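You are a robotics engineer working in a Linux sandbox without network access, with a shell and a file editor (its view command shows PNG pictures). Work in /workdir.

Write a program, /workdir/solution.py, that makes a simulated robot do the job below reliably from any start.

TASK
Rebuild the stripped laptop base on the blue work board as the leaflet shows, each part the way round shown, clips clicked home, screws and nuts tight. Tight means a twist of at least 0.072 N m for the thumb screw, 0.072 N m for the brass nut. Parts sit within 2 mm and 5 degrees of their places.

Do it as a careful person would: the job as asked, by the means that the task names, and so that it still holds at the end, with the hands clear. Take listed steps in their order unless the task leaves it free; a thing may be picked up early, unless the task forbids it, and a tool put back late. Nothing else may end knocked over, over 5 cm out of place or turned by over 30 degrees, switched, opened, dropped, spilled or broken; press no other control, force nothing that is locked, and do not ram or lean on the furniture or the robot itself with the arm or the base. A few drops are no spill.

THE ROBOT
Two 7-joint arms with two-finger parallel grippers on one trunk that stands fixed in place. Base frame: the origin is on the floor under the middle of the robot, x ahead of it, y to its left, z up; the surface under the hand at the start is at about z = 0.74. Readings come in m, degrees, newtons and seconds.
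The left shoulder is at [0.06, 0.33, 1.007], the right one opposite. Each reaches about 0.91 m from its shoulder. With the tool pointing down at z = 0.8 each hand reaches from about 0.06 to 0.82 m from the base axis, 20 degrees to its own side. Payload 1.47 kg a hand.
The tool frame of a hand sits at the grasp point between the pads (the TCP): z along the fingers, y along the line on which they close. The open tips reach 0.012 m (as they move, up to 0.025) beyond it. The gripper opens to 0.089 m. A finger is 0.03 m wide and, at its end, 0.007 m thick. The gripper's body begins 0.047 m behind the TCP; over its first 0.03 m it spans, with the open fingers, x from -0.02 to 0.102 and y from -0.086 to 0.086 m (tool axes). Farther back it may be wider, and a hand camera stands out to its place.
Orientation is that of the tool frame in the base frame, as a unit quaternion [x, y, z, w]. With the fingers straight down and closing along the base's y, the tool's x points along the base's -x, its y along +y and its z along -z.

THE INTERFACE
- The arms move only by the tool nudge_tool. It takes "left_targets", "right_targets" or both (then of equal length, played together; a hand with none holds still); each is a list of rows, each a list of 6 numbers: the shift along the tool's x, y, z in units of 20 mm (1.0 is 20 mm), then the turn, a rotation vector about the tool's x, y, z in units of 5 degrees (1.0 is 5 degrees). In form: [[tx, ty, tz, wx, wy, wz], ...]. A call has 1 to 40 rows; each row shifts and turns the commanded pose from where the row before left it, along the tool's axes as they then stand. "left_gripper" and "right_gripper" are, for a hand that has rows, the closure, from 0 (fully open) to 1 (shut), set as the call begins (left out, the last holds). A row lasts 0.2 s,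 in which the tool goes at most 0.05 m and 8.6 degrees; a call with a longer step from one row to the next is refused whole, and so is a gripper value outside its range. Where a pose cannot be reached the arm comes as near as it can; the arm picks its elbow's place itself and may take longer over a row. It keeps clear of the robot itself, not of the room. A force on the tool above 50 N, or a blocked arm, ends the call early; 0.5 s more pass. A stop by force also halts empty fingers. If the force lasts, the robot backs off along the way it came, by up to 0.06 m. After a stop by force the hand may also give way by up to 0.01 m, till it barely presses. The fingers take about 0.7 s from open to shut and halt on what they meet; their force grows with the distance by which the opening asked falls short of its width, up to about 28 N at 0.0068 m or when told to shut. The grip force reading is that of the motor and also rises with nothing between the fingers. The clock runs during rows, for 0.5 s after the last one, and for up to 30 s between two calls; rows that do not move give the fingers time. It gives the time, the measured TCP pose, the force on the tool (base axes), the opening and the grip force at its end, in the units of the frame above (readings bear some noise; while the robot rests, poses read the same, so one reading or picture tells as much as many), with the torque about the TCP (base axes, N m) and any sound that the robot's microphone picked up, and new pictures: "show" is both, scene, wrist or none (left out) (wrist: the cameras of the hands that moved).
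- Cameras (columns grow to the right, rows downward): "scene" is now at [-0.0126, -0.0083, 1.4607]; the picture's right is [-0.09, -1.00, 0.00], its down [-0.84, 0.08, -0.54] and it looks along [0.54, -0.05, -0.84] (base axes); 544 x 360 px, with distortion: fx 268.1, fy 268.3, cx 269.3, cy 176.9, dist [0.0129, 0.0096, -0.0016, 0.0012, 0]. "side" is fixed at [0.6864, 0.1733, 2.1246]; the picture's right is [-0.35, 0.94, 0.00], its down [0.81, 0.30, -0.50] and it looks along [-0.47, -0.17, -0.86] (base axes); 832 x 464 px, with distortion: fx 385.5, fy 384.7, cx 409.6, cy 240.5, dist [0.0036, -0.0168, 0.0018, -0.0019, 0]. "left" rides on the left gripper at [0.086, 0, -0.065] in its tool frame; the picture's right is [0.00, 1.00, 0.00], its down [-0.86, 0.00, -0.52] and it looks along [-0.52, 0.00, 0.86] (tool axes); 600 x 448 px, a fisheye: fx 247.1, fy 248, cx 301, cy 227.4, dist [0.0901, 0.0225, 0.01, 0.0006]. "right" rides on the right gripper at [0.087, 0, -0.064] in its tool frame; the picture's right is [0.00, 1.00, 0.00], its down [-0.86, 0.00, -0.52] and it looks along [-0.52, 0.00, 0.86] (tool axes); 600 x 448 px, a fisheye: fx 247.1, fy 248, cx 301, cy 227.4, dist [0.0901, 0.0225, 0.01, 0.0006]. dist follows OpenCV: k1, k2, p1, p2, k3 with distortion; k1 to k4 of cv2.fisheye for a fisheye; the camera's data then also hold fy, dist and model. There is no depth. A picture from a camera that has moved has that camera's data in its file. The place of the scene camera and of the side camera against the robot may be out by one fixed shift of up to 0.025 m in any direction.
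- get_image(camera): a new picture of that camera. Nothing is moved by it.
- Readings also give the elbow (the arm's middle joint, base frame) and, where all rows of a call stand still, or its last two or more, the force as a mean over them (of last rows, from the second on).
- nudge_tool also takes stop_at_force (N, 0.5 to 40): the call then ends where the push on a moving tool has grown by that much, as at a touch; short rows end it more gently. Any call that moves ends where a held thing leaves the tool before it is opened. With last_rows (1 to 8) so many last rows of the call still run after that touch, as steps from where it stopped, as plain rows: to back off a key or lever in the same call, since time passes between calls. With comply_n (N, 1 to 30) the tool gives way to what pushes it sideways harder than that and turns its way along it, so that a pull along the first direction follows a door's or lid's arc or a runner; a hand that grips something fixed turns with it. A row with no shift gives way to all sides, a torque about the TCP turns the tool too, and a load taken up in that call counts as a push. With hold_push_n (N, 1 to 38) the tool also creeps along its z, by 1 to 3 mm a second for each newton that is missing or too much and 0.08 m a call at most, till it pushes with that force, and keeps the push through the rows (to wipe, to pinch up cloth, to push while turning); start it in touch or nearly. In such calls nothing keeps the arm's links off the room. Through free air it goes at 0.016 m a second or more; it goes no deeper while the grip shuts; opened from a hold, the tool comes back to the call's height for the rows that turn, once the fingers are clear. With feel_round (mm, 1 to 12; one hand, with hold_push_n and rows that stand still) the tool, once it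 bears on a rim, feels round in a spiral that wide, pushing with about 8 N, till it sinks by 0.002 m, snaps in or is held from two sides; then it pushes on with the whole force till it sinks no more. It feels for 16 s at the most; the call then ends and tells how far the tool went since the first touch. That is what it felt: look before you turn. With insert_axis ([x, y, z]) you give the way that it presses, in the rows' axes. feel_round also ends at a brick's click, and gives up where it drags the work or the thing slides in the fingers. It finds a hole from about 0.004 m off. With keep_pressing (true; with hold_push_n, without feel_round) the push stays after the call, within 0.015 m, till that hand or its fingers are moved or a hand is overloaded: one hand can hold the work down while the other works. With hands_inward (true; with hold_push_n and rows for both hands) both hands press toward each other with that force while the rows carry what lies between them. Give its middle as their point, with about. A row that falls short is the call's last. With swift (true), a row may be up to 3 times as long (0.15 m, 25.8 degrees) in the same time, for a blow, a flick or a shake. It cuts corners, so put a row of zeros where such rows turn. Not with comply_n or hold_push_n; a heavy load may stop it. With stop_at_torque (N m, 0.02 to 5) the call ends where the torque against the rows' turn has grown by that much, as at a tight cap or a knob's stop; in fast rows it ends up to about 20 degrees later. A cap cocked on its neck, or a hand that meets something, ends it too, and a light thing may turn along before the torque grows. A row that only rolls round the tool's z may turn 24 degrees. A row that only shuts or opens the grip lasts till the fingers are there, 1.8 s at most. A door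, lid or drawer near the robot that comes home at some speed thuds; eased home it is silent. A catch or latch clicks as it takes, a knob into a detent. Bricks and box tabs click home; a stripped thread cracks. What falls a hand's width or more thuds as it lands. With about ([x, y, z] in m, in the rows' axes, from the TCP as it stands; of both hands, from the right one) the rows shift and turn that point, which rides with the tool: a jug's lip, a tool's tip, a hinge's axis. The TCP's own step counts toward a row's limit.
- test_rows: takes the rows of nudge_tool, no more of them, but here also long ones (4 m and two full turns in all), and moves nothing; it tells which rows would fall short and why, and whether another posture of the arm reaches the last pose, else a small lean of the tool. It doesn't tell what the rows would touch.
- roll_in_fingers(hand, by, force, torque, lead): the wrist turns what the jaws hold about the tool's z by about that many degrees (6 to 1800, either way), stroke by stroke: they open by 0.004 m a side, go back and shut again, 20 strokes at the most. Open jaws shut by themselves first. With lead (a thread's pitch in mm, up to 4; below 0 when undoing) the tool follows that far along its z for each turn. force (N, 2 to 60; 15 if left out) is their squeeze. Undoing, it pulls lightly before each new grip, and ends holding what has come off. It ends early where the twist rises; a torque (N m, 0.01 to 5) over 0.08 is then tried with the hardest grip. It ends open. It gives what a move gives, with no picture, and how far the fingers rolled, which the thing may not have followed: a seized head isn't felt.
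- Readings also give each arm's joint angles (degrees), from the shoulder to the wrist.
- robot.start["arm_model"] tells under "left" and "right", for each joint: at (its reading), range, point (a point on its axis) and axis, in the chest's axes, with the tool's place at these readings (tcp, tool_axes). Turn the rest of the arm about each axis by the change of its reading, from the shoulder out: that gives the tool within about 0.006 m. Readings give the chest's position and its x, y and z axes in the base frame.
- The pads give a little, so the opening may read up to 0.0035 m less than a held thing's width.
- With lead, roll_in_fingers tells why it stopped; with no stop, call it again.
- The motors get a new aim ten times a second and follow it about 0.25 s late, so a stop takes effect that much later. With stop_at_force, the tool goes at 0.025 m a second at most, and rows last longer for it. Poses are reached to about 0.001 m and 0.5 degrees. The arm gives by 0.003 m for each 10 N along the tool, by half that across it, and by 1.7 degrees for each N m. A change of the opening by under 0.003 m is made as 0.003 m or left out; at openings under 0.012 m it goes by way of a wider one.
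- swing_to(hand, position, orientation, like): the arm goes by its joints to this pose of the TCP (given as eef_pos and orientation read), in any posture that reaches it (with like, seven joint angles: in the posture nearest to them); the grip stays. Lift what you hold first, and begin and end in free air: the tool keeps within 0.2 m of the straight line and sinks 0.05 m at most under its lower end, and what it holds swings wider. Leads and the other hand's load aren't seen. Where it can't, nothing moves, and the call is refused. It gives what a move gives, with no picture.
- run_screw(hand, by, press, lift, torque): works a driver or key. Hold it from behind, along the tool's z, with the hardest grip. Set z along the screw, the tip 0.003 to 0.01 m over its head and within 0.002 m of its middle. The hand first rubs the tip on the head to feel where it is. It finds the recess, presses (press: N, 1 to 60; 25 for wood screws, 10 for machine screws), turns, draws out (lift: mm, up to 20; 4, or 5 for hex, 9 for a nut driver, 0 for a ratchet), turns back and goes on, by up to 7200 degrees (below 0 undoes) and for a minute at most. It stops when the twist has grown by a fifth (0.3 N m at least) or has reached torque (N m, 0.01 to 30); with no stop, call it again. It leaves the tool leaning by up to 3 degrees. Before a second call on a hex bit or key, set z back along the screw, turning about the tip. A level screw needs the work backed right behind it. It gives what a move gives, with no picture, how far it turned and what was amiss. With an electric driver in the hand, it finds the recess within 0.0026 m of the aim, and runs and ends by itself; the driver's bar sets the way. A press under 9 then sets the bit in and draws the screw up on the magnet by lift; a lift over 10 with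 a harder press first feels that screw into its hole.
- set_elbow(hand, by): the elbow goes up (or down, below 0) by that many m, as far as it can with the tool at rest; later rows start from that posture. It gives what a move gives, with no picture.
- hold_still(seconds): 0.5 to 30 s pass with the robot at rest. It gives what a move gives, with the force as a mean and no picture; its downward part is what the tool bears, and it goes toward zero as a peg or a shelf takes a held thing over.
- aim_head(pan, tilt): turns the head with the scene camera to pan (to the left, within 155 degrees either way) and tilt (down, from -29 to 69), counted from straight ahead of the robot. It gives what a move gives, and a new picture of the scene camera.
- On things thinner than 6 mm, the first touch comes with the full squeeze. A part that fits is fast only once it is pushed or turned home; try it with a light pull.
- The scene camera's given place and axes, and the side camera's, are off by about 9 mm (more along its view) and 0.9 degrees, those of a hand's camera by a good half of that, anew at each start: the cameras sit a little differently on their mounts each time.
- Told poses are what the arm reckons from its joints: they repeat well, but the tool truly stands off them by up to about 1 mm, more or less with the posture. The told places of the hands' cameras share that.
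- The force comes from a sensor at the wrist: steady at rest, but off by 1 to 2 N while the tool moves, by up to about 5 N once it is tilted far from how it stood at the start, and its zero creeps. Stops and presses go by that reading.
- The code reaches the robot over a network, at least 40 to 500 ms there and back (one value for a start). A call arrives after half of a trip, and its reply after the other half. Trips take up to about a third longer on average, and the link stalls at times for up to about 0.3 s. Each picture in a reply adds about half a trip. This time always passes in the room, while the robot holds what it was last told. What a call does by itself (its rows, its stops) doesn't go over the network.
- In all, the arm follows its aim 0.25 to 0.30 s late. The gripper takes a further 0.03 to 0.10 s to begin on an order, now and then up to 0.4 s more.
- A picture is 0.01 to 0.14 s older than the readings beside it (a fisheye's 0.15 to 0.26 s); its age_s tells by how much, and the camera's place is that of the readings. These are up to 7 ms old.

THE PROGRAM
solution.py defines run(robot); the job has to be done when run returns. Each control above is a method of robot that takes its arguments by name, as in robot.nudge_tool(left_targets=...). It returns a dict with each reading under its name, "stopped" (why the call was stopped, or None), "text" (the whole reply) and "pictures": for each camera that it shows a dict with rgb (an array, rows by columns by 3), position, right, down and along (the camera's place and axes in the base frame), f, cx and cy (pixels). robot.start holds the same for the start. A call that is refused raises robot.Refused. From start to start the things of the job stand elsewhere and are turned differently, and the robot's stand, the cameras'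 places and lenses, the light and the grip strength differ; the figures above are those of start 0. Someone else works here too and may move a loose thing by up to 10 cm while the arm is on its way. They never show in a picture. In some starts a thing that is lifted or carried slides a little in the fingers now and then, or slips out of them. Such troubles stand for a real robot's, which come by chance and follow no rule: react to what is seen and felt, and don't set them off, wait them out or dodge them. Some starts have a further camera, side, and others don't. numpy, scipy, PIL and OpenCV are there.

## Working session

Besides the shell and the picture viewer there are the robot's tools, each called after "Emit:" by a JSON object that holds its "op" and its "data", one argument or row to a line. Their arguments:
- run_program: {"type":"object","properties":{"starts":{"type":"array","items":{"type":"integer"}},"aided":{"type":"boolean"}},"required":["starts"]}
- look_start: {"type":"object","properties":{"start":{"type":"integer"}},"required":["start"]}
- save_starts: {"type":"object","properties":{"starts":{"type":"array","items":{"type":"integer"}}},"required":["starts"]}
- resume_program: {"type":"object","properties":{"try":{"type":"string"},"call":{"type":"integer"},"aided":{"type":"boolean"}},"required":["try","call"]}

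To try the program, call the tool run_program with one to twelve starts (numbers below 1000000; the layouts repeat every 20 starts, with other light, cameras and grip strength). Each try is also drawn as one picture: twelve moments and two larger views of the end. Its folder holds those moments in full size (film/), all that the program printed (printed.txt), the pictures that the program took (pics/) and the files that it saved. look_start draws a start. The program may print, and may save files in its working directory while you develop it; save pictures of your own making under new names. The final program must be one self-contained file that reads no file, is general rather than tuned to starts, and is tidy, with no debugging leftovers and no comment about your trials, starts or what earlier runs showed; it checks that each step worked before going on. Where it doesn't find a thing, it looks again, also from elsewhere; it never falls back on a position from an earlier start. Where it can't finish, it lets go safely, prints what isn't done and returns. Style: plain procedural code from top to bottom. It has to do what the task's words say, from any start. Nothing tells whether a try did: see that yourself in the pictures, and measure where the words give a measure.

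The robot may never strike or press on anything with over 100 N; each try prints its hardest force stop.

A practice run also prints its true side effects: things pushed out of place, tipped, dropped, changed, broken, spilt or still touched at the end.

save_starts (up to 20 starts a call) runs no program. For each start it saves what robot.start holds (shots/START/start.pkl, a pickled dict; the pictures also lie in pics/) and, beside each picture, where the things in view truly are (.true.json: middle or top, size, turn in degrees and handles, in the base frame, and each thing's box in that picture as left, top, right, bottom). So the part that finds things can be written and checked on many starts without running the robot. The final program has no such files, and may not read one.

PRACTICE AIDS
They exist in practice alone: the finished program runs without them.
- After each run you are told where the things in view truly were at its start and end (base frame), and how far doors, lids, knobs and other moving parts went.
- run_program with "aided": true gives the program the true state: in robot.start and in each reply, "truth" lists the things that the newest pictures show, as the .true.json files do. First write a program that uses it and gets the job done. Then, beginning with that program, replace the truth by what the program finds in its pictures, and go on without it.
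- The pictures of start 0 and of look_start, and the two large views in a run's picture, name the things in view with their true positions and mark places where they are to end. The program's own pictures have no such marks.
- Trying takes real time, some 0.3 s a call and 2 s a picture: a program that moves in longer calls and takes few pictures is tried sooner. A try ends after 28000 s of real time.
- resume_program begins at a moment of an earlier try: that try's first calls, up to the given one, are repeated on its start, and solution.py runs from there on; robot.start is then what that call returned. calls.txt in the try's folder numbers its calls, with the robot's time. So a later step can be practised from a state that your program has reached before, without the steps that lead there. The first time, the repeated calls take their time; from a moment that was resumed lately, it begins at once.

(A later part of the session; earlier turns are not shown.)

```bash
cd /workdir/dev && cat p9_handle.py z_run.py
```

```text
# ---------------------------------------------------------------- taking things

def look_at(hand, thing):
    return account_for([look(hand)], thing)[0]


def above(hand, thing, tool, back=70):
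    """A pose with the camera close over a thing, or less far back, and the wrist turned as for the given pose of the tool."""
    height = max(corners_of(SHAPES[thing["name"]], thing["pose"])[:, 2].max(), level_of_board() + 15) + 42
    pose = shift(*centre_of(thing)[:2], height) @ turn("z", yaw_of(tool @ DOWN)) @ DOWN
    return clear_of_things(within_reach(hand, pose @ shift(-back, 0, 0)), FULL_GAP, 10)


def look_round(hand, thing):
    """Pictures of a small thing from all sides."""
    views, wrists = [], (35, 130, 230, 325)
    for wrist in wrists if present_wrist_angle(hand) < 180 else wrists[::-1]:
        pose = upright(hand, middle_of(thing["name"], thing["pose"]) + [0, 0, 48], wrist)
        travel(hand, clear_of_things(within_reach(hand, pose), FULL_GAP, 12), height=62)
        views.append(look_at(hand, thing))
    return views


def credible(sighting, allowance):
    """Whether a close look shows a thing well enough; among the many shapes inside the base that takes more."""
    x, y, _ = carry(inverse(world["base"]["pose"]), middle_of(sighting["name"], sighting["pose"]))
    return sighting["rating"] + allowance > (1.6 if abs(x) < 105 and abs(y) < 150 else 0.6)


def size_up(thing, hand, tool):
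    """Takes first pictures of a thing: one from above, and more if it has fallen or is in doubt. Returns them, or None if it isn't there."""
    views = []
    park(other_hand(hand))
    for back in (70, 5) if thing["fallen"] else (70,):
        travel(hand, above(hand, thing, tool, back), FULL_GAP)
        views.append(look_at(hand, thing))
    sighting = examine(thing, views)
    if thing["name"] in ("jack", "nut") and credible(sighting, 0) and (sighting["rating"] < 3.5 or tilt_of(sighting["pose"]) > 30):
        thing.update(sighting)
        views += look_round(hand, thing)
        sighting = examine(thing, views)
    if not credible(sighting, 0):
        return None
    thing.update(sighting)
    return views


def stand_over(thing, seat, hand, views):
    """Brings a hand right over a thing, with a look at each stop. Returns the plan, or None if the thing isn't there any more."""
    name = thing["name"]
    for moves in range(4):
        plan = plan_grasp(thing, seat, [hand])
        if plan is None:
            return None
        ready = clear_of_things(plan["tool"] @ shift(0, 0, -22), plan["gap"] + 25, 4)
        note("plan", plan["hand"], plan["purpose"], plan["held"], plan["gap"], plan["cost"], plan["grounded"], plan["crowded"])
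        if moves and close(ready, tool_pose(hand), 8, 12):
            break
        travel(hand, ready, min(plan["gap"] + 25, FULL_GAP), height=62)
        if moves < 3:
            views.append(look_at(hand, thing))
            sighting = examine(thing, views)
            if not credible(sighting, 0.8) or agreement_with(name, sighting["pose"], views[-1]) < 0.25 and not thing.get("doubted"):
                return None
            thing.update(sighting)
    move({hand: [ready @ shift(0, 0, 3)]}, {hand: plan["gap"]}, stride=4, rest=1)
    return plan


def approach(thing, seat):
    """Looks closely at a thing till the better hand stands right over it, ready to take it. Returns the plan, or None."""
    hand = min(HANDS, key=lambda hand: strain(hand, upright(hand, centre_of(thing), 180)))
    plan = plan_grasp(thing, seat, HANDS)
    for doubted in (False, True):
        hand, tool = (plan["hand"], plan["tool"]) if plan else (hand, upright(hand, centre_of(thing), 180))
        views = size_up(thing, hand, tool)
        if views is None:
            return None
        plan = plan_grasp(thing, seat, HANDS)
        mine = plan if plan is None or plan["hand"] == hand else plan_grasp(thing, seat, [hand])
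        if plan and (doubted or mine["cost"] < plan["cost"] + 10):
            thing["doubted"] = doubted
            if ready := stand_over(thing, seat, hand, views):
                return ready
        note("AGAIN")
        thing["fallen"] = True
    return None


def holds(plan):
    return max(plan["width"] - 3, 0.8) < gap_of(plan["hand"]) < plan["width"] + 2 and not world["slipped"]


def seen_in_hand(thing, grip, view):
    """The pose in the tool's frame at which a view shows a held thing, and how well it agrees."""
    view = {**view, "blockers": view["blockers"][:1]}
    pose, agreement = fit(SHAPES[thing["name"]], view["tool"] @ grip, [view], [2, 0.5, 1.5, 1, 3, 1], (6, 3, 2, 1.5), view["tool"])
    return inverse(view["tool"]) @ pose, agreement


def surface_of(thing, grip, view):
    """Points on a held thing, in its own frame, and the tones that a view shows there."""
    pose = view["tool"] @ grip
    rows, columns, _, distances = covered(SHAPES[thing["name"]], pose, view, 2, view["blockers"][:1])
    points = carry(view["pose"], world["rays"][view["camera"]][rows, columns] * distances[:, None])
    return carry(inverse(pose), points), view["tones"][rows, columns]


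def unlikeness(surface, grip, view):
    """How little a view shows a held thing's surface where a grip puts it: from 0, just alike, to 1, unrelated."""
    points = carry(view["tool"] @ grip, surface[0])
    seen = in_sight(view, points)
    if seen.sum() < 0.3 * len(seen) + 5:
        return 1.0
    now, before = sample(view["tones"], project(view, points[seen])[None])[0], surface[1][seen]
    return 1 - float(unit((now - now.mean(0)).ravel()) @ unit((before - before.mean(0)).ravel()))


def lower_round(thing, plan):
    """Lowers the open fingers round a thing. Tells whether they got there.

    Beside a thing that is thin or low they feel for the ground, and beside the heat sink's pipe for its plate."""
    beyond = 4 if thing["name"] == "heat sink" else 2.5 * plan["grounded"]
    short = advance(plan["hand"], plan["tool"] @ shift(0, 0, beyond), 4, 4) - beyond
    note("down", short, (inverse(plan["tool"]) @ tool_pose(plan["hand"]))[:3, 3], gap_of(plan["hand"]), reading(plan["hand"], "force"))
    arrived = short < max(beyond - 0.5, 2)
    if arrived and beyond and short > 0.7 - beyond:
        plan["tool"] = plan["tool"] @ shift(0, 0, -short)
    return arrived


def shut(thing, plan):
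    """Shuts the fingers on a thing; on the ground they press down meanwhile, so that they don't ride up over its edge."""
    hand, start, presses = plan["hand"], aim_of(plan["hand"]), plan["grounded"] and thing["name"] in LIGHTLY_HELD
    world["slipped"] = False
    if presses:
        move({hand: [pushed(hand, start, DEV.get("preload", 1.5))]})
        note("preload", DEV.get("preload"), reading(hand, "force"))
    for squeeze in DEV.get("squeezes", (2, 8)) if thing["name"] in LIGHTLY_HELD else (8,):
        set_gap(hand, max(plan["width"] - squeeze, 0))
    if presses:
        note("pinched", gap_of(hand), (tool_pose(hand) - start)[:3, 3], reading(hand, "force"))
        move({hand: [start]})


def take(thing, plan):
    """Takes hold of a thing, and notes how it sits in the hand. Tells whether it holds."""
    hand = plan["hand"]
    if lower_round(thing, plan):
        shut(thing, plan)
        error = inverse(tool_pose(hand)) @ plan["tool"]
        note("shut", error, gap_of(hand), reading(hand, "force"), reading(hand, "grasp_force"))
        if holds(plan):
            view = look(hand)
            plan["grip"] = shift(error[0, 3], 0, error[2, 3]) @ turn("y", rotation_of(error)[1]) @ inverse(plan["held"])
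            plan["seen"] = seen_in_hand(thing, plan["grip"], view)[0]
            plan["surface"] = surface_of(thing, plan["seen"], view)
            note("in hand", (plan["seen"] - plan["grip"])[:3, 3], rotation_of(plan["seen"] @ inverse(plan["grip"])))
            thing.update(pose=plan["pose"], guessed=False, fumbles=0)
            world["snapped"] = False
            return True
        set_gap(hand, plan["gap"])
    world["failed"].append((plan["tool"], plan["gap"]))
    thing.update(misses=thing["misses"] + (0.3 if thing["rating"] > 3 else 1), fumbles=thing["fumbles"] + 1, fallen=True)
    world["upset"] = True
    withdraw(hand, 30)
    return False


def drag(thing, hand):
    """Drags a thing that the fingers can't get round a little way, under their tips."""
    tool, way = plan_drag(thing, hand)
    travel(hand, clear_of_things(tool @ shift(0, 0, -8), 0, 2), 0, height=62)
    if move({hand: [tool @ shift(0, 0, 6)]}, stride=2, stop_at_force=3)["stopped"]:
        start = pushed(hand, aim_of(hand), 1.5)
        move({hand: [start]})
        note("drag", (start - tool)[2, 3], way, reading(hand, "force"))
        move({hand: [shift(*way) @ start]}, stride=2, hold_push_n=5, stop_at_force=14)
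        note("dragged", (aim_of(hand) - start)[:3, 3], reading(hand, "force"))
        thing["pose"] = shift(*(aim_of(hand) - start)[:3, 3] / 2) @ thing["pose"]
    thing.update(fumbles=0, fallen=True)
    world["failed"] = [(tool, 0)]
    withdraw(hand, 30)


def still_held(thing, plan):
    """Notes where a held thing now is, or where it was lost. Tells whether it is still in the hand."""
    thing["pose"] = tool_pose(plan["hand"]) @ plan["grip"]
    if not holds(plan):
        note("LOST", thing["name"], thing["pose"], gap_of(plan["hand"]))
        thing["lost"] = world["upset"] = True
    return holds(plan)


def bring(thing, plan, pose):
    """Carries a held thing to a pose of the tool or just above it, or lets it go if it is fast. Tells whether it is still held."""
    hand = plan["hand"]
    if move({hand: [aim_of(hand) @ shift(0, 0, -12)]}, stride=4, stop_at_force=12)["stopped"] and holds(plan):
        note("FAST", reading(hand, "force"))
        thing.update(misses=thing["misses"] + 1, fast=True)
        release(plan)
        return False
    if still_held(thing, plan):
        travel(hand, pose, load=(thing, plan))
    return still_held(thing, plan)


def release(plan):
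    set_gap(plan["hand"], min(plan["width"] + 4.5, FULL_GAP))
    withdraw(plan["hand"], 24, 2)


def lay_down(thing, plan, seat):
    """Lays a held thing on a free part of the board."""
    name, hand = thing["name"], plan["hand"]
    place = free_place(thing, hand, seat)
    lying = laid_flat(name, upright(hand, place, 100 if present_wrist_angle(hand) < 180 else 260) @ plan["grip"])
    lying = shift(*(place - middle_of(name, lying))[:2], place[2] - corners_of(SHAPES[name], lying)[:, 2].min()) @ lying
    pose = lying @ inverse(plan["grip"])
    if bring(thing, plan, shift(0, 0, 14) @ pose):
        height = corners_of(SHAPES[name], thing["pose"])[:, 2].min() - place[2]
        move({hand: [shift(0, 0, -height - 0.5) @ aim_of(hand)]}, stride=3, stop_at_force=4)
        note("laid", (tool_pose(hand) - pose)[:3, 3], reading(hand, "force"))
        if still_held(thing, plan):
            thing["fallen"] = True
            release(plan)


def hand_over(thing, plan, seat):
    """Turns a held thing's top toward the other hand, which takes it from there. Returns that hand's plan, or None."""
    name, giver, taker = thing["name"], plan["hand"], other_hand(plan["hand"])
    inverted = plan["grip"][2, 2] > 0.5
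    beside = min((on_board(-30, y, 72) for y in (235, -235)), key=lambda point: abs(point[1]))
    place, yaw, lean, across = ([430, 0, level_of_board() + 190], 90, 90, [1, 0, 0]) if inverted else (beside, -90, -35, [0, 0, -1])
    if not bring(thing, plan, shift(*place) @ turn("z", yaw * side_of(giver)) @ DOWN @ turn("y", lean)):
        return None
    held = frame([0, 0, 0], [0, 0, -1], plan["grip"][:3, :3].T @ across)
    corners = corners_of(SHAPES[name], inverse(held))
    top = corners[corners[:, 2] < corners[:, 2].min() + TAKEN]
    width, views, (x, y, _) = np.ptp(top[:, 1]), [], (top.min(0) + top.max(0)) / 2
    if np.ptp(corners[:, 2]) < OFFERED:
        x = 2 * x - (inverse(held) @ plan["held"])[0, 3]
    held = held @ shift(x, y, top[:, 2].min() + TAKEN - tip_length(width - 1))
    posture = [15, 14, 0, 140, 98, 85, -154] if inverted else [40, 35, -25, 105, 85, 60, -130]
    swing(taker, thing["pose"] @ held @ shift(-45, 0, -90), posture)
    for x, z in ((-45, -30), (0, -22)):
        travel(taker, thing["pose"] @ held @ shift(x, 0, z), min(width + 33, FULL_GAP))
        views.append(look(taker))
        thing["pose"], agreement = fit(SHAPES[name], thing["pose"], views, [3, 3, 3, 1, 1, 0.01], (9, 5, 3, 1.5), thing["pose"],
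                                       [(fingers(gap_of(giver), 0.6), tool_pose(giver))])
        note("offered", (inverse(tool_pose(giver)) @ thing["pose"] - plan["grip"])[:3, 3], agreement, inverse(thing["pose"] @ held) @ tool_pose(taker))
    direct = name in THREADED and best_turn(name, taker, seat, held, 315)[0] < 25
    taking = {"hand": taker, "pose": thing["pose"], "held": held, "tool": thing["pose"] @ held, "width": width, "gap": width + 8,
              "grounded": False, "purpose": "put" if direct else "move"}
    move({taker: [taking["tool"] @ shift(0, 0, -15)]}, {taker: taking["gap"]}, stride=4, rest=1)
    if agreement > 0.25 and holds(plan) and take(thing, taking):
        set_gap(giver, min(plan["width"] + 10, FULL_GAP))
        aside = shift(*-10 * thing["pose"][:3, 2]) @ aim_of(giver)
        move({giver: [aside, aside @ shift(0, 0, -50)]}, stride=15)
        park(giver)
        unwind(taker)
        thing["upended"] = False
        return taking
    park(taker)
    lay_down(thing, plan, seat)
    return None


# ---------------------------------------------------------------- fitting parts

def refit_host(step, views, extra=()):
    """Fits the base or the mainboard to views from near a seat, and lets all that is fitted follow."""
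    host = host_of(step)
    blockers = [(SHAPES[t["name"]], t["pose"]) for t in built() if t is not host and t is not world["base"]]
    pose, agreement = fit(SHAPES[host["name"]], host["pose"], views, [2, 2, 0.6, 0.15, 0.15, 0.6], (6, 3, 2, 1.5), blockers=blockers + list(extra))
    note("host", host["name"], (pose @ shift(*step[2]))[:3, 3] - seat_of(step)[:3, 3], rotation_of(inverse(host["pose"]) @ pose), agreement)
    if agreement > 0.3:
        change = pose @ inverse(host["pose"])
        for thing in built():
            thing["pose"] = change @ thing["pose"]


def follow_slip(thing, plan, view, afresh):
    """Corrects the grip for any slide since the thing was taken; afresh, it goes by this view alone."""
    unmoved = unlikeness(plan["surface"], plan["seen"], view)
    if unmoved > 0.08:
        slides = [seen_in_hand(thing, shift(x, 0, z) @ plan["seen"], view)[0] for x, z in ((0, 0), (0, 3), (0, 6), (0, 9), (5, 0), (-5, 0))]
        seen = min(slides, key=lambda slide: unlikeness(plan["surface"], slide, view))
        note("slip", unmoved, unlikeness(plan["surface"], seen, view), (seen - plan["seen"])[:3, 3], rotation_of(seen @ inverse(plan["seen"])))
        if unlikeness(plan["surface"], seen, view) < 0.6 * unmoved:
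            plan.update(grip=seen @ inverse(plan["seen"]) @ plan["grip"], seen=seen)
    if afresh:
        seen, agreement = seen_in_hand(thing, plan["seen"], view)
        note("afresh", (seen - plan["grip"])[:3, 3], rotation_of(seen @ inverse(plan["grip"])), agreement)
        if agreement > 0.3:
            plan["grip"] = seen


def start_thread(hand):
    """Turns a screw or nut that stands on its thread by most of a turn. Tells whether it then holds against a light pull."""
    start = aim_of(hand)
    down = pushed(hand, start, 2.5)
    play({hand: [start] + [down @ turn("z", angle) for angle in np.arange(0, present_wrist_angle(hand) - 40, 15)]}, stop_at_torque=0.15)
    note("turned", inverse(start) @ tool_pose(hand), reading(hand, "force"), reading(hand, "moment"))
    end = shift(*(start - down)[:3, 3]) @ aim_of(hand)
    move({hand: [end @ shift(0, 0, -2.5)]}, stride=2.5, rest=2)
    pull = -reading(hand, "force")[2]
    note("pulled", inverse(start) @ tool_pose(hand), reading(hand, "force"))
    move({hand: [end]})
    return pull > 1.2


def put(thing, step, plan):
    """Brings a held part on to its seat and lets it go there. Tells whether it did."""
    name, hand = thing["name"], plan["hand"]
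    entry, force, landing = ENTRIES[name]
    wrist = 315 if name in THREADED else present_wrist_angle(hand)
    turned = turn("z", best_turn(name, hand, seat_of(step), inverse(plan["grip"]), wrist)[1])

    def goal(height):
        return shift(0, 0, height) @ seat_of(step) @ turned @ inverse(plan["grip"])

    def offset():
        return inverse(seat_of(step) @ turned) @ tool_pose(hand) @ plan["grip"]

    for attempt in range(2):
        if not bring(thing, plan, within_reach(hand, goal(entry + 9) @ shift(-50, 0, 0))):
            return False
        views = [look(hand)]
        move({hand: skimming(goal(entry + 7), thing, plan) + [goal(entry + 7)]}, stride=25, rest=2)
        if not still_held(thing, plan):
            return False
        views.append(look(hand))
        follow_slip(thing, plan, views[-1], attempt > 0 or name == "mainboard")
        for view in views:
            view["blockers"].append((SHAPES[name], view["tool"] @ plan["grip"]))
        refit_host(step, views)
        move({hand: [goal(entry + 3), goal(-4)]}, stride=1.5, stop_at_force=force)
        note("touch", offset(), reading(hand, "force"), reading(hand, "moment"), gap_of(hand))
        if offset()[2, 3] > landing and holds(plan) and name not in LIGHTLY_HELD:
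            stay(hand, 3, hold_push_n=force + 1, feel_round=2.5)
            note("felt", offset(), reading(hand, "force"))
            stay(hand, 3, hold_push_n=1)
            note("eased", offset(), reading(hand, "force"))
        landed = offset()[2, 3] <= landing or world["snapped"]
        thing["fast"] = name in THREADED and landed and holds(plan) and start_thread(hand)
        if not holds(plan) or landed and (name != "nut" or thing["fast"]):
            release(plan)
            thing["pose"] = seat_of(step) @ turned
            return True
    thing["upended"] = name == "nut" and landed
    lay_down(thing, plan, seat_of(step))
    return False


def seated(thing, step, height=None):
    """Whether a part lies in its seat, or so near that pressing or screwing brings it home."""
    name, error = thing["name"], inverse(seat_of(step)) @ thing["pose"]
    twist = 0 if name in ROUND else wrap(yaw_of(error), 180 if name in TURNS else 360)
    height = height or (4.5 if name in THREADED else 3.5 if name in PRESSES else 2)
    return (math.hypot(*error[:2, 3]) <= (2 if name in CLIPPED else 1.6) and -3 < error[2, 3] <= height
            and abs(twist) <= 3.5 and tilt_of(error) <= 7)


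def inspect(thing, step, hand):
    """Looks from two sides at a part under the hand, and notes its pose. Tells whether the pictures show it clearly."""
    name, views = thing["name"], [look_at(hand, thing)]
    travel(hand, above(hand, thing, upright(hand, thing["pose"][:3, 3], easy_wrist(hand))), FULL_GAP, height=62)
    views.append(look_at(hand, thing))
    refit_host(step, views, [(SHAPES[name], thing["pose"])])
    sighting = rated(name, thing["pose"], views, [2, 2, 2, 2, 2, 3], (8, 4, 2, 1.5))
    note("CHECK", name, inverse(seat_of(step)) @ sighting["pose"], sighting["agreement"], sighting["rating"], true_place(name, sighting["pose"]))
    if sighting["agreement"] < 0.3 or sighting["rating"] < 1:
        return False
    thing["pose"] = sighting["pose"]
    return True


def over_seat(step, hand, bearing, gap, height):
    """The pose with the fingertips at a height over a seat and closing along a bearing, the easier way round."""
    poses = [seat_of(step) @ shift(0, 0, height + tip_length(gap)) @ turn("z", bearing + 90 + flip) @ DOWN for flip in (0, 180)]
    return min(poses, key=lambda pose: effort(hand, pose))


def press(step, hand, stages):
    """Presses a part down with the fingertips, harder at each stage of force and stride, till it snaps in."""
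    bearing, gap, top = PRESSES[step[0]]
    pose = over_seat(step, hand, bearing, gap, top)
    start = pushed(hand, pose, -4)
    travel(hand, start @ shift(0, 0, -6), gap, 3, 62)
    for force, stride in stages:
        if not world["snapped"]:
            move({hand: [start, pushed(hand, pose, 36)]}, stride=stride, stop_at_force=force)
            note("pressed", force, (tool_pose(hand) - pose)[:3, 3], reading(hand, "force"))
    withdraw(hand, 24, 2)


def run_down(hand, point, strokes):
    """Turns a screw or nut between the fingertips by long strokes of the wrist, till it resists. Returns how far."""
    turned = 0
    for _ in range(strokes):
        roll(hand, point, 310, 19)
        reply = roll(hand, point, 50, 10, stop_at_torque=0.1)
        note("stroke", present_wrist_angle(hand), tool_pose(hand)[:3, 3] - point, gap_of(hand), reading(hand, "force"), reading(hand, "moment"))
        turned += 310 - present_wrist_angle(hand)
        if reply["stopped"] or gap_of(hand) < 10.6:
            break
    return turned


def set_round_head(hand, point, wrist, gap, offset=0):
    """Lowers the open fingertips round a screw or nut till they nearly touch what stands beside it. Returns the point reached."""
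    travel(hand, upright(hand, point + [0, 0, 18], wrist) @ shift(offset, 0, 0), gap, 3, 62)
    touched = move({hand: [upright(hand, point - [0, 0, 2], wrist) @ shift(offset, 0, 0)]}, stride=2, stop_at_force=3)["stopped"]
    note("set", touched, tool_pose(hand)[2, 3] - point[2], reading(hand, "force"), reading(hand, "joint angles"))
    return np.r_[point[:2], max(tool_pose(hand)[2, 3] + 0.8, point[2] + 0.2) if touched else point[2] + 1]


def free_sweep(hand, point):
    """The offset and the wrist angles of the longest stroke round a point that the edges of the fingertips have room for."""
    wrists, sweeps = np.arange(40, 321, 3), []
    for offset in (9, -9):
        tips = np.array([carry(upright(hand, point, wrist) @ shift(offset, 0, 0), finger_points(10, 16.5, 0)) for wrist in wrists])
        free = (highest_near(tips, built(), 1) < tips[..., 2] + 0.8).all(1)
        sweeps += [(offset, part) for part in np.split(np.where(free, wrists, 0), np.flatnonzero(np.diff(free)) + 1) if part[0]]
    return max(sweeps, key=lambda sweep: len(sweep[1]), default=(9, wrists[:1]))


def tighten_by_edges(step, hand):
    """Tightens a screw that has a tall neighbour, by short strokes with the edges of the fingertips. Tells whether it is tight."""
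    point, stops = seat_of(step)[:3, 3] + [0, 0, 5 + tip_length(12)], 0
    offset, wrists = free_sweep(hand, point)
    wrists = wrists[:32]
    note("sweep", offset, wrists[0], wrists[-1])
    point = set_round_head(hand, point, np.median(wrists), 16.5, offset)
    for _ in range(40):
        roll(hand, point, wrists[-1], 16.5, offset)
        world["aims"].pop(hand)
        note("back", present_wrist_angle(hand), reading(hand, "force"), reading(hand, "moment"))
        stopped = "torque grew" in roll(hand, point, wrists[0], 4, offset, stop_at_torque=0.12)["text"]
        note("edge", wrists[-1] - present_wrist_angle(hand), (tool_pose(hand) @ shift(-offset, 0, 0))[:3, 3] - point, gap_of(hand), reading(hand, "force"), reading(hand, "moment"))
        stops = stops + 1 if stopped and (not stops or wrists[-1] - present_wrist_angle(hand) < 40) else 0
        if stops == 2 or gap_of(hand) < 10.6:
            break
    measure_twist(hand, point, offset)
    return stops == 2


def tighten_by_rolling(hand, point):
    """Turns a screw or nut till it is tight, and tries that once more from another side. Tells whether it is.

    If it resists too soon, the fingertips may have caught on something beside it, and they go a little higher."""
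    turned, stops, doubts = 0, 0, 2
    for wrist in (200, 150) * 3:
        if not stops:
            turned += run_down(hand, point, 8 if turned < 700 else 2)
        roll(hand, point, wrist, 19)
        text = ask("roll_in_fingers", hand=hand, by=120, force=25, torque=0.12, lead=0.05)["text"]
        note("rolled", turned, tool_pose(hand)[:3, 3] - point, gap_of(hand), reading(hand, "force"), reading(hand, "joint angles"))
        rolled = re.search(r"fingers rolled: (-?[\d.]+)", text)
        stops = (2 if stops and float(rolled[1]) < 30 else 1) if rolled and "twist" in text else 0
        if stops and turned < 700 and doubts:
            point, stops, doubts = point + [0, 0, 0.4], 0, doubts - 1
        if stops == 2 or "nothing" in text:
            break
    return stops == 2


def tighten(step, hand):
    """Screws home a screw or nut that stands on its thread. Tells whether it is tight."""
    seat = seat_of(step)
    swept = carry(seat, [(*point, 0) for radius in (12, 18, 24) for point in arc(0, 0, radius, 0, 355, 72)])
    height = max(heights_under(swept, built()).max() - seat[2, 3], 4)
    point = set_round_head(hand, seat[:3, 3] + [0, 0, height + tip_length(12)], easy_wrist(hand), 19)
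    if height > 6.6 or DEV.get("edge"):
        run_down(hand, point, DEV.get("edge", 3))
        let_go_of_head(hand)
        tight = tighten_by_edges(step, hand)
    else:
        tight = tighten_by_rolling(hand, point)
    let_go_of_head(hand)
    measure_by_rolling(hand, point, height)
    return tight


def let_go_of_head(hand):
    set_gap(hand, 16.5)
    withdraw(hand, 20)


def secure(thing, step, hand):
    """Looks whether a part is in its seat, and presses or screws it home. Tells whether it is home."""
    name, fast = thing["name"], thing.pop("fast", False)
    if not (fast and name in THREADED or inspect(thing, step, hand) and seated(thing, step)):
        return False
    if name in THREADED:
        return tighten(step, hand) or tighten(step, hand)
    if name in CLIPPED:
        if not world["snapped"]:
            press(step, hand, ((26, 3), (38, 2), (40, 4)))
        thing["loose_in_seat"] = not (world["snapped"] or fast and seated(thing, step, 1))
    elif name in PRESSES and not seated(thing, step, 1):
        press(step, hand, ((8, 2),))
        thing["loose_in_seat"] = not (inspect(thing, step, hand) and seated(thing, step, 1.6))
    return not thing.get("loose_in_seat")


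def in_seat(thing, step):
    """Whether a part that is found at its seat needs no more than pressing or screwing home."""
    loose = thing.pop("loose_in_seat", False)
    thing["fast"] = thing.get("fast") and math.dist(thing["pose"][:2, 3], seat_of(step)[:2, 3]) < 5
    return thing["fast"] or seated(thing, step) and not loose


def next_part(step, leads):
    """The loose part for a step: the nearest to its seat, unless that has often been missed. None if there is none.

    While fewer parts of the kind are known than are needed, it takes up one of the leads."""
    def loose():
        return [thing for thing in world["things"] if thing["name"] == step[0] and not thing.get("fitted")]

    needed = sum(later[0] == step[0] for later in STEPS[STEPS.index(step):])
    if sum(thing["misses"] < 3 for thing in loose()) < needed:
        world["things"] += [{**lead, "guessed": True, "fallen": True} for lead in itertools.islice(leads, 1)]
    return min(loose(), key=lambda thing: math.dist(thing["pose"][:2, 3], seat_of(step)[:2, 3]) + 1000 * (thing["misses"] // 3), default=None)


def move_part(thing, step, plan):
    """Takes a part, and puts it on its seat or where it is better had. Returns the hand that seated it, or None."""
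    if thing["name"] in DRAGGED and thing["rating"] > 2.5 and thing["fumbles"] >= 2 - plan["crowded"]:
        drag(thing, plan["hand"])
        return None
    if not take(thing, plan):
        return None
    if plan["purpose"] == "hand over":
        plan = hand_over(thing, plan, seat_of(step))
    if plan and plan["purpose"] == "move":
        lay_down(thing, plan, seat_of(step))
    elif plan and put(thing, step, plan):
        return plan["hand"]
    return None


def do_step(step):
    """Finds a part and fits it, beginning anew from wherever it lies if something goes wrong. Tells whether it did."""
    name, before = step[0], overview(min(HANDS, key=lambda hand: math.dist(tool_pose(hand)[:3, 3], on_board(0, 0, 0))))
    leads = look_for(name, seat_of(step)[:3, 3], before)
    world.update(snapped=False, upset=False, failed=[])
    for _ in range(30):
        thing = next_part(step, leads)
        if thing is None:
            return False
        plan = approach(thing, seat_of(step))
        hand = plan and (plan["hand"] if in_seat(thing, step) else move_part(thing, step, plan))
        if hand and secure(thing, step, hand):
            thing["fitted"] = True
            return True
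        if plan is None or thing.get("lost"):
            world["things"] = all_but(thing)
            if not thing.get("guessed"):
                leads = look_for(name, centre_of(thing), before)
        thing["fallen"] = True
    return False


def run(robot):
    world.update(robot=robot, readings=dict(robot.start), mounts={}, rays={}, aims={}, failed=[], upset=False, snapped=False, slipped=False)
    steps = list(STEPS)
    if take_stock():
        while steps and do_step(steps[0]):
            steps.pop(0)
    if "board" in world:
        for hand in HANDS:
            park(hand)
    print("Not done: " + ", ".join(step[0] for step in steps) if steps else "All parts are fitted.")
```

```bash
cd /workdir/dev && cut -c1-260 devhead.py; cat data.py tfall.py tdrag.py lg.sh rg.sh ed.py
```

```text
import pickle, time, traceback, zlib, base64
np.set_printoptions(precision=2, suppress=True, linewidth=200)
DEV = {"calls": 0, "pics": 0, "t0": time.time(), "keys": set()}
def show(x):
    if isinstance(x, np.ndarray) and x.shape == (4, 4): return f"[{x[:3,3]} r{rotation_of(x).round(1)}]"
    if isinstance(x, (float, np.floating)): return f"{x:.2f}"
    return str(x)
def note(*items):
    with open("log.txt", "a") as f: f.write(f"{DEV['calls']:4d} p{DEV['pics']:03d} {world['readings']['time']:6.1f} " + " ".join(show(x) for x in items) + "\n")
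_ask = ask
def ask(control, **arguments):
    DEV["calls"] += 1
    if time.time() - DEV["t0"] > LIMIT: note("TIME LIMIT"); raise TimeoutError("dev time limit")
    reply = _ask(control, **arguments)
    with open("replies.txt", "a") as f: f.write(f"#{DEV['calls']} {control} { {k: (len(v) if 'targets' in k else v) for k, v in arguments.items()} }\n{reply['text']}\n")
    if "truth" in reply: DEV["truth"] = reply["truth"]
    odd = [l for l in reply["text"].splitlines() if not l.startswith(("time", "left_", "right_", "chest", "head pan", "left joints", "right joints", "taken")) and "as much as was asked" not in l and l.strip()]
    if odd and control != "get_image": note("   !!", control, " | ".join(odd)[:300])
    return reply
_look = look
def look(camera):
    view = _look(camera)
    DEV["pics"] += 1
    keep = {k: v for k, v in view.items() if k not in ("picture", "tones", "usual")}
    keep["png"] = cv2.imencode(".png", view["picture"].astype(np.uint8))[1]
    keep["things"] = world.get("things"); keep["truth"] = DEV.pop("truth", None); DEV["last"] = keep["truth"]; keep["gap"] = gap_of(camera) if camera in HANDS else 0
    pickle.dump(keep, open(f"p{DEV['pics']:03d}.pkl", "wb"))
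    return view
def save_state(tag):
    pickle.dump({**{k: v for k, v in world.items() if k not in ("robot", "rays", "readings")}, "dev": dict(DEV), "arm_model": world["readings"]["arm_model"]}, open(f"state_{tag}.pkl", "wb"))
    note("STATE", tag, "real", round(time.time() - DEV["t0"]))
def begin(robot, state=None):
    world.update(robot=robot, readings=dict(robot.start), mounts={}, rays={}, aims={}, failed=[], upset=False, snapped=False, slipped=False)
    if state:
        state = pickle.loads(zlib.decompress(base64.b64decode(state)))
        DEV.update(state.pop("dev"), t0=time.time()); world["readings"].setdefault("arm_model", state.pop("arm_model")); world.update(state)
def layout(robot):
    things = robot.start.get("truth") or []
    things = things["things"] if isinstance(things, dict) else things
    seen = [np.array(t["centre"][:2]) * 1000 for t in things]
    costs = [sum(min(30, min(math.dist(p, q) for q in SPOTS[L])) for p in seen) for L in range(20)]
    note("LAYOUT", int(np.argmin(costs)), np.sort(costs)[:3], len(seen))
    return int(np.argmin(costs))
SPOTS={0:[(281,273),(312,243),(314,-292),(335,-152),(335,-64),(335,38),(351,-508),(382,252),(410,-315),(418,265),(425,125),(452,357),(485,-466),(487,357),(510,135),(558,-370)],1:[(245,301),(248,181),(269,430),(270,-175),(285,-52),(285,36),(285,138),(321,-434),
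_bring = bring
def bring(thing, plan, pose):
    rng = DEV.setdefault("rng", np.random.default_rng(int(abs(thing["pose"][0, 3]) * 1000)))
    hand = plan["hand"]
    if DEV.get("drops", 0) < 1 or tilt_of(pose @ DOWN) > 20 or plan["purpose"] != "put": return _bring(thing, plan, pose)
    DEV["drops"] -= 1
    move({hand: [aim_of(hand) @ shift(0, 0, -12)]}, stride=4)
    if not still_held(thing, plan): return False
    if wound_up(hand) or flipped(hand): unwind(hand)
    stops = skimming(pose, thing, plan)
    inside = [i for i, s in enumerate(stops) if np.all(np.abs((inverse(world["base"]["pose"]) @ s)[:2, 3]) < [120, 165])] or [len(stops) - 1]
    k = max(int(rng.choice(inside)) - 1, 1)
    move({hand: stops[:k]}, stride=25)
    move({hand: stops[k:k + 2] or stops[-1:]}, {hand: min(plan["width"] + 8, FULL_GAP)}, stride=12, rest=1)
    note("DROPPED", thing["name"], (inverse(world["base"]["pose"]) @ tool_pose(hand) @ plan["grip"])[:3, 3])
    return still_held(thing, plan)
_do_step = do_step
def do_step(step):
    DEV["drops"] = int(DEV.get("p", 0))
    return _do_step(step)
def fake_flip(i):
    """Turns a part over by the hand-over, to practise on it."""
    step = STEPS[i]; name = step[0]; note("FLIP", name); world.update(upset=False, failed=[])
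    thing = next_part(step, iter(())); plan = approach(thing, seat_of(step))
    if plan is None: return
    corners = corners_of(SHAPES[name]); top = corners[:, 2].max() + corners[:, 2].min()
    F = shift(0, 0, top) @ turn("x", 180); keep = SHAPES[name]
    SHAPES[name] = [dict(s, corners=carry(F, s["corners"]), middle=carry(F, s["middle"]), normals=s["normals"] @ F[:3, :3].T, limits=s["limits"] + (s["normals"] @ F[:3, :3].T) @ F[:3, 3],
        edges=[(carry(F, e[0]), carry(F, e[1]), F[:3, :3] @ e[2], F[:3, :3] @ e[3], e[4]) for e in s["edges"]]) for s in keep]
    try:
        thing["pose"] = thing["pose"] @ F
        plan = plan_grasp(thing, seat_of(step), [plan["hand"]]); hand = plan["hand"]
        note("flip plan", plan["purpose"], plan["held"], plan["cost"])
        travel(hand, plan["tool"] @ shift(0, 0, -19), plan["gap"], height=62)
        if plan["purpose"] == "hand over": move_part(thing, step, plan)
    finally:
        SHAPES[name] = keep; thing["pose"] = thing["pose"] @ F
    DEV["upset"] = True; save_state(f"flip{i}")
_next_part = next_part
def next_part(step, leads):
    if DEV.pop("upset", None): world["upset"] = True
    return _next_part(step, leads)
def show_underside(i):
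    step = STEPS[i]; thing = next_part(step, iter(())); plan = approach(thing, seat_of(step)); note("SHOW", step[0])
    if plan and take(thing, plan):
        giver = plan["hand"]; taker = other_hand(giver)
        if bring(thing, plan, shift(430, 0, level_of_board() + 190) @ turn("z", 90 * side_of(giver)) @ DOWN @ turn("y", 90)):
            travel(taker, tool_pose(giver) @ shift(0, 0, 90) @ turn("x", 180) @ shift(-45, 0, 0), FULL_GAP); look(taker); park(taker)
            lay_down(thing, plan, seat_of(step))
def measure_twist(hand, point, offset):
    set_gap(hand, 16.5); stay(hand, 2); f0, m0 = reading(hand, "force"), reading(hand, "moment")
    set_gap(hand, 10); out = []
    for angle in (0, 3, 3):
        play({hand: [aim_of(hand)] + [aim_of(hand) @ shift(-offset, 0, 0) @ turn("z", angle * k / 2) @ shift(offset, 0, 0) for k in (1, 2)]})
        f, m = reading(hand, "force") - f0, reading(hand, "moment") - m0
        out.append((m[2], (m + np.cross((tool_pose(hand)[:3, 3] - point) / 1000, f))[2]))
    note("TWIST", np.ravel(out) * 100)
def measure_by_rolling(hand, point, height):
    if DEV.get("edge") and height < 6.6:
        point = set_round_head(hand, point - [0, 0, 0.5], 200, 19); roll(hand, point, 200, 19)
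        for torque in (0.08, 0.12): ask("roll_in_fingers", hand=hand, by=120, force=25, torque=torque, lead=0.05)
        let_go_of_head(hand)
_tighten = tighten
def tighten(step, hand):
    if DEV.get("loose"): return True
    return _tighten(step, hand)
TRUE_NAMES = {'speaker':'laptop speaker','mainboard':'laptop mainboard'}
def true_place(name, pose):
    things = DEV.get("last") or []
    things = things["things"] if isinstance(things, dict) else things
    near = [t for t in things if name in t["name"] and "base" not in t["name"]]
    if not near: return ""
    t = min(near, key=lambda t: math.dist(np.array(t["centre"]) * 1000, pose[:3, 3]))
    o = OFFS[world["layout"]]
    return f"TRUE {np.array(t['centre']) * 1000 - [490 + o[0], -80 + o[1], 751]} yaw {t.get('yaw')} tilt {t.get('tilt')}"
OFFS={0:(0,0),1:(-50,100),11:(-50,100),2:(100,50),3:(100,200),4:(-50,150),5:(50,150),8:(50,150),12:(50,150),6:(0,200),18:(0,200),7:(100,150),9:(50,50),10:(100,100),15:(100,100),17:(100,100),13:(-50,0),14:(50,100),16:(100,0),19:(0,50)}
import sys,glob,pickle,time,json,re; sys.path.insert(0,'/workdir/dev')
import core
from core import *
import view as V
np.set_printoptions(precision=2,suppress=True,linewidth=170)
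O={0:(0,0),1:(-50,100),11:(-50,100),2:(100,50),3:(100,200),4:(-50,150),5:(50,150),8:(50,150),12:(50,150),6:(0,200),18:(0,200),7:(100,150),9:(50,50),10:(100,100),15:(100,100),17:(100,100),13:(-50,0),14:(50,100),16:(100,0),19:(0,50)}
def true_base(s): return shift(490+O[s%20][0],-80+O[s%20][1],751)
def begin(start):
    world.clear(); world.update(readings=dict(start),mounts={},rays={},aims={},failed=[],upset=False,snapped=False,slipped=False)
def load(run,pat='v*.pkl'):
    out=[]
    for f in sorted(glob.glob(f'/workdir/runs/{run}/{pat}')):
        p,r=pickle.load(open(f,'rb')); world['readings'].update(r); n=f.split('/')[-1][:-4]
        v=make_view(n.split('_')[-1],p); v['name']=n; v['rgb']=p['rgb']; out.append(v)
    return out
def overlay(view,items,c,size,N=300,g=0.75):
    p=dict(view,rgb=view['picture'].astype(np.uint8),position=view['pose'][:3,3]/1000,right=view['pose'][:3,0],down=view['pose'][:3,1],along=view['pose'][:3,2])
    c=np.array(c)/1000; size/=1000
    im=V.fv(p,c,size,size/N,g); o,ex,ey,n=V.facing(p,c,size,size/N); d=c-p['position']; d/=np.linalg.norm(d)
    for solids,pose in items:
        pts=carry(pose,outline(solids,pose,view)[0])/1000
        r=pts-p['position']; q=p['position']+r*((c-p['position'])@d/(r@d))[:,None]-o
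        for u,v in zip(q@ex/(ex@ex),q@ey/(ey@ey)):
            if 0<=u<n-1 and 0<=v<n-1: im[int(v+.5),int(u+.5)]=(255,0,255)
    return im
NAMES={'laptop speaker':'speaker','red port card':'port card','orange switch card':'switch card','laptop mainboard':'mainboard','socket processor':'processor','laptop heat sink':'heat sink','laptop fan':'fan','power jack':'jack','small drive':'drive','thumb screw':'screw','brass nut':'nut','laptop memory':'memory','radio card':'radio card','clock cell':'cell','long battery':'battery'}
def truth(s):
    out=[]
    for f in glob.glob(f'/workdir/shots/{s%20}/pics/*.true.json'):
        for t in json.load(open(f))['things']:
            n=[v for k,v in NAMES.items() if k in t['name'] or t['name'].endswith(v)]
            if n and not any(o[0]==n[0] and math.dist(o[1],np.array(t['centre'])*1000)<3 for o in out): out.append((n[0],np.array(t['centre'])*1000,t.get('yaw'),t.get('tilt')))
    return out
def box_middle(name,pose):
    c=corners_of(SHAPES[name]); return carry(pose,(c.min(0)+c.max(0))/2)
def survey008(s):
    M=pickle.load(open('/workdir/dev/mounts008.pkl','rb')); run=f'008_start{s}'; begin(pickle.load(open(f'/workdir/runs/{run}/start.pkl','rb')))
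    for h in HANDS: world['mounts'][h]=M[s,h][0]
    return load(run),M[s,'left'][1]
def pic(run,n):
    k=pickle.load(open(f'/workdir/runs/{run}/p{n:03d}.pkl','rb')); rgb=cv2.imdecode(k['png'],1)
    v=dict(k,picture=rgb.astype(np.float32),rgb=rgb,name=f'p{n}'); v['tones']=tones_of(v['picture'])
    world.setdefault('rays',{})
    if v['camera'] not in world['rays']: world['rays'][v['camera']]=lines_of_sight(v)
    return v
def raw(run,ns,cols=2,scale=1.0,g=0.75,crop=None):
    ims=[]
    for n in ns:
        r,n=(n if isinstance(n,tuple) else (run,n))
        im=V.gam(pic(r,n)['rgb'],g)
        if crop: im=im[crop[1]:crop[3],crop[0]:crop[2]]
        im=cv2.resize(im,None,fx=scale,fy=scale,interpolation=cv2.INTER_CUBIC); cv2.putText(im,f'{r} p{n}',(5,15),0,0.5,(255,255,0)); ims.append(im)
    V.sheet(ims,cols)
def setw(run,v):
    st=pickle.load(open(f'/workdir/runs/{run}/state_stock.pkl','rb'))
    world.update(board=st['board'],things=list(v['things'] or st['things']),mounts=st['mounts'],readings={'arm_model':st['arm_model']})
    world['base']=[t for t in world['things'] if t['name']=='base'][0]
def logl(run): return open(f'/workdir/runs/{run}/log.txt').read().splitlines()
def wire(v,items,c,size,N=420,g=0.6):
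    p=dict(v,rgb=v['picture'].astype(np.uint8),position=v['pose'][:3,3]/1000,right=v['pose'][:3,0],down=v['pose'][:3,1],along=v['pose'][:3,2])
    c=np.array(c)/1000; size/=1000
    im=V.fv(p,c,size,size/N,g).copy(); o,ex,ey,n=V.facing(p,c,size,size/N); d=c-p['position']; d/=np.linalg.norm(d)
    for solids,pose,col in items:
        for s in solids:
            for e in s['edges']:
                if not e[4]: continue
                r=carry(pose,np.array([e[0],e[1]]))/1000-p['position']
                if (r@d).min()<0.01: continue
                q=p['position']+r*((c-p['position'])@d/(r@d))[:,None]-o
                uv=np.c_[q@ex/(ex@ex),q@ey/(ey@ey)]
                cv2.line(im,tuple((uv[0]*16).astype(int)),tuple((uv[1]*16).astype(int)),col,1,cv2.LINE_AA,4)
    return im
from data import *
core.note=lambda *a:None
D=pickle.load(open('drops.pkl','rb'))
def setup(i):
    d=D[i]; run=d['run']; name=d['name']; vs=[pic(run,n) for n in d['pics']]
    views=vs[:1]
    for v in vs[1:]:
        if len(views)<2 and math.dist(v['pose'][:3,3],views[0]['pose'][:3,3])>25: views.append(v)
    setw(run,vs[0]); world.update(upset=True,failed=[],aims={})
    for t in world['things']:
        if t['name']=='memory': t.pop('solids',None)
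    c=np.array(d['truth']['centre'])*1000
    loose=[t for t in world['things'] if t['name']==name and not t.get('fitted')]
    if loose:
        me=min(loose,key=lambda t:min(math.dist(t['pose'][:2,3],d['lost'][:2]),math.dist(t['pose'][:2,3],c[:2])))
        world['things']=all_but(me)
    for v in views: v['blockers']=v['blockers'][:1]
    p=c+np.random.default_rng(i).normal(0,3,3); p[2]=highest_near(p[None],built(),2)[0]+2
    thing={'name':name,'pose':shift(*p-skin(name)[0].mean(0)*[1,1,0]),'fallen':True,'rating':2}; world['things'].append(thing); account_for(views,thing)
    return d,name,views,c,thing
def err(d,name,pose):
    c=np.array(d['truth']['centre'])*1000
    t=tilt_of(pose)-d['truth']['tilt']
    return np.linalg.norm(box_middle(name,pose)-c),abs(t)
if __name__=='__main__':
    out={}
    for i in eval(sys.argv[1]):
        d,name,views,c,thing=setup(i); t0=time.time()
        b=examine(thing,views); e=err(d,name,b['pose']); out[i]=b
        ok=e[0]<3.5 and e[1]<9
        print(i,name[:6],'OK' if ok else f'BAD {len(views)}v T{d["truth"]["tilt"]} {np.round(e,0)}',f"{b['rating']:.1f}",f'{time.time()-t0:.0f}s',flush=True)
    pickle.dump(out,open(f'fall_{sys.argv[2]}.pkl','wb'))
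"""static check of grasp room and drags on the built laptop"""
from data import *
core.note=lambda *a:None
st=pickle.load(open('/workdir/runs/014_start132/state_stock.pkl','rb')); v=pic('014_start132',30); setw('014_start132',v)
world.update(failed=[],upset=False); base=world['base']; base['pose']=world['board']['pose']=true_base(12)
core.present_wrist_angle=lambda h:180
def build(n):
    world['things']=[base]
    for s in STEPS[:n]: world['things'].append({'name':s[0],'pose':seat_of(s),'fitted':True})
def settle(t):
    u=underside(t); t['pose']=shift(0,0,(heights_under(u,all_but(t))-u[:,2]).max())@t['pose']
if __name__=='__main__':
  build(9); 
  for h in HANDS:
    p=seat_of(STEPS[9])[:3,3]+[0,0,5+tip_length(12)]; o,w=free_sweep(h,p); print(h,o,w[0],w[-1],'bearing of long side',[round(wrap(yaw_of(upright(h,p,a)@DOWN)+(180 if o>0 else 0))) for a in (w[0],w[-1])])
  rng=np.random.default_rng(int(sys.argv[2]))
  for i in eval(sys.argv[1]):
    build(i); name=STEPS[i][0]; out=[]; t0=time.time()
    for k in range(8):
        lie=turn('y',90) if name=='screw' else np.eye(4)
        t={'name':name,'pose':base['pose']@shift(rng.uniform(-120,10),rng.uniform(-140,60 if name not in('cell','screw') else 150),0)@turn('z',rng.uniform(0,360))@lie}; world['things'].append(t); settle(t)
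        for n in range(4):
            world['failed']=[]
            plan=plan_grasp(t,seat_of(STEPS[i]),['left'])
            if not plan['crowded']: break
            tool,way=plan_drag(t,'left'); t['pose']=shift(*way)@t['pose']; settle(t)
        else: n=f"X{(inverse(base['pose'])@t['pose'])[:3,3].round()}"
        out.append(n); world['things'].pop()
    print(name,out,f'{time.time()-t0:.0f}s')
# lg.sh RUN STEP [max lines] [width] [extra exclude]
awk -v s="STEP $2 " 'index($0,s){p=1} p{print} p&&/STATE/{exit}' /workdir/runs/$1/log.txt | grep -v -E "examined|elbow|${5:-zzzz}" | sed -E 's/ +/ /g; s/\[ /[/g; s/ \]/]/g; s/^ //; s/nudge_tool //; s/hand out of reach, approached as far as the arm can/OOR/; s/\(1 is at the shoulder\)//; s/the commanded pose is.*//; s/tool went since the first touch/went/' | head -n ${3:-40} | cut -c1-${4:-170}
# rg.sh RUN FROM TO [width] [exclude]
grep -v -E "examined|elbow|!! .* stops so far: [0-9]+, the hardest at [0-9]+ N$|${5:-zzzz}" /workdir/runs/$1/log.txt | awk -v a="$2" -v b="$3" '$1>=a && $1<=b' | sed -E 's/ +/ /g; s/\[ /[/g; s/ \]/]/g; s/^ //; s/nudge_tool //; s/hand out of reach, approached as far as the arm can/OOR/; s/the commanded pose is.*//; s/stopped in row [0-9]+ \((left|right) hand\): //; s/\.0\b//g; s/127\.[0-9]/127/g' | cut -c1-${4:-140}
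import re
def sub(f,a,b):
    s=open(f).read(); assert s.count(a)==1,(f,s.count(a),a[:60]); open(f,'w').write(s.replace(a,b))
def fun(f,name,new):
    s=open(f).read(); i=s.index(f'\ndef {name}(')+1; m=re.search(r'\n\n\n(?=\S)',s[i:]); j=i+m.start() if m else len(s.rstrip())
    open(f,'w').write(s[:i]+new.strip('\n')+s[j:] if new else s[:i]+s[j+3:])
```

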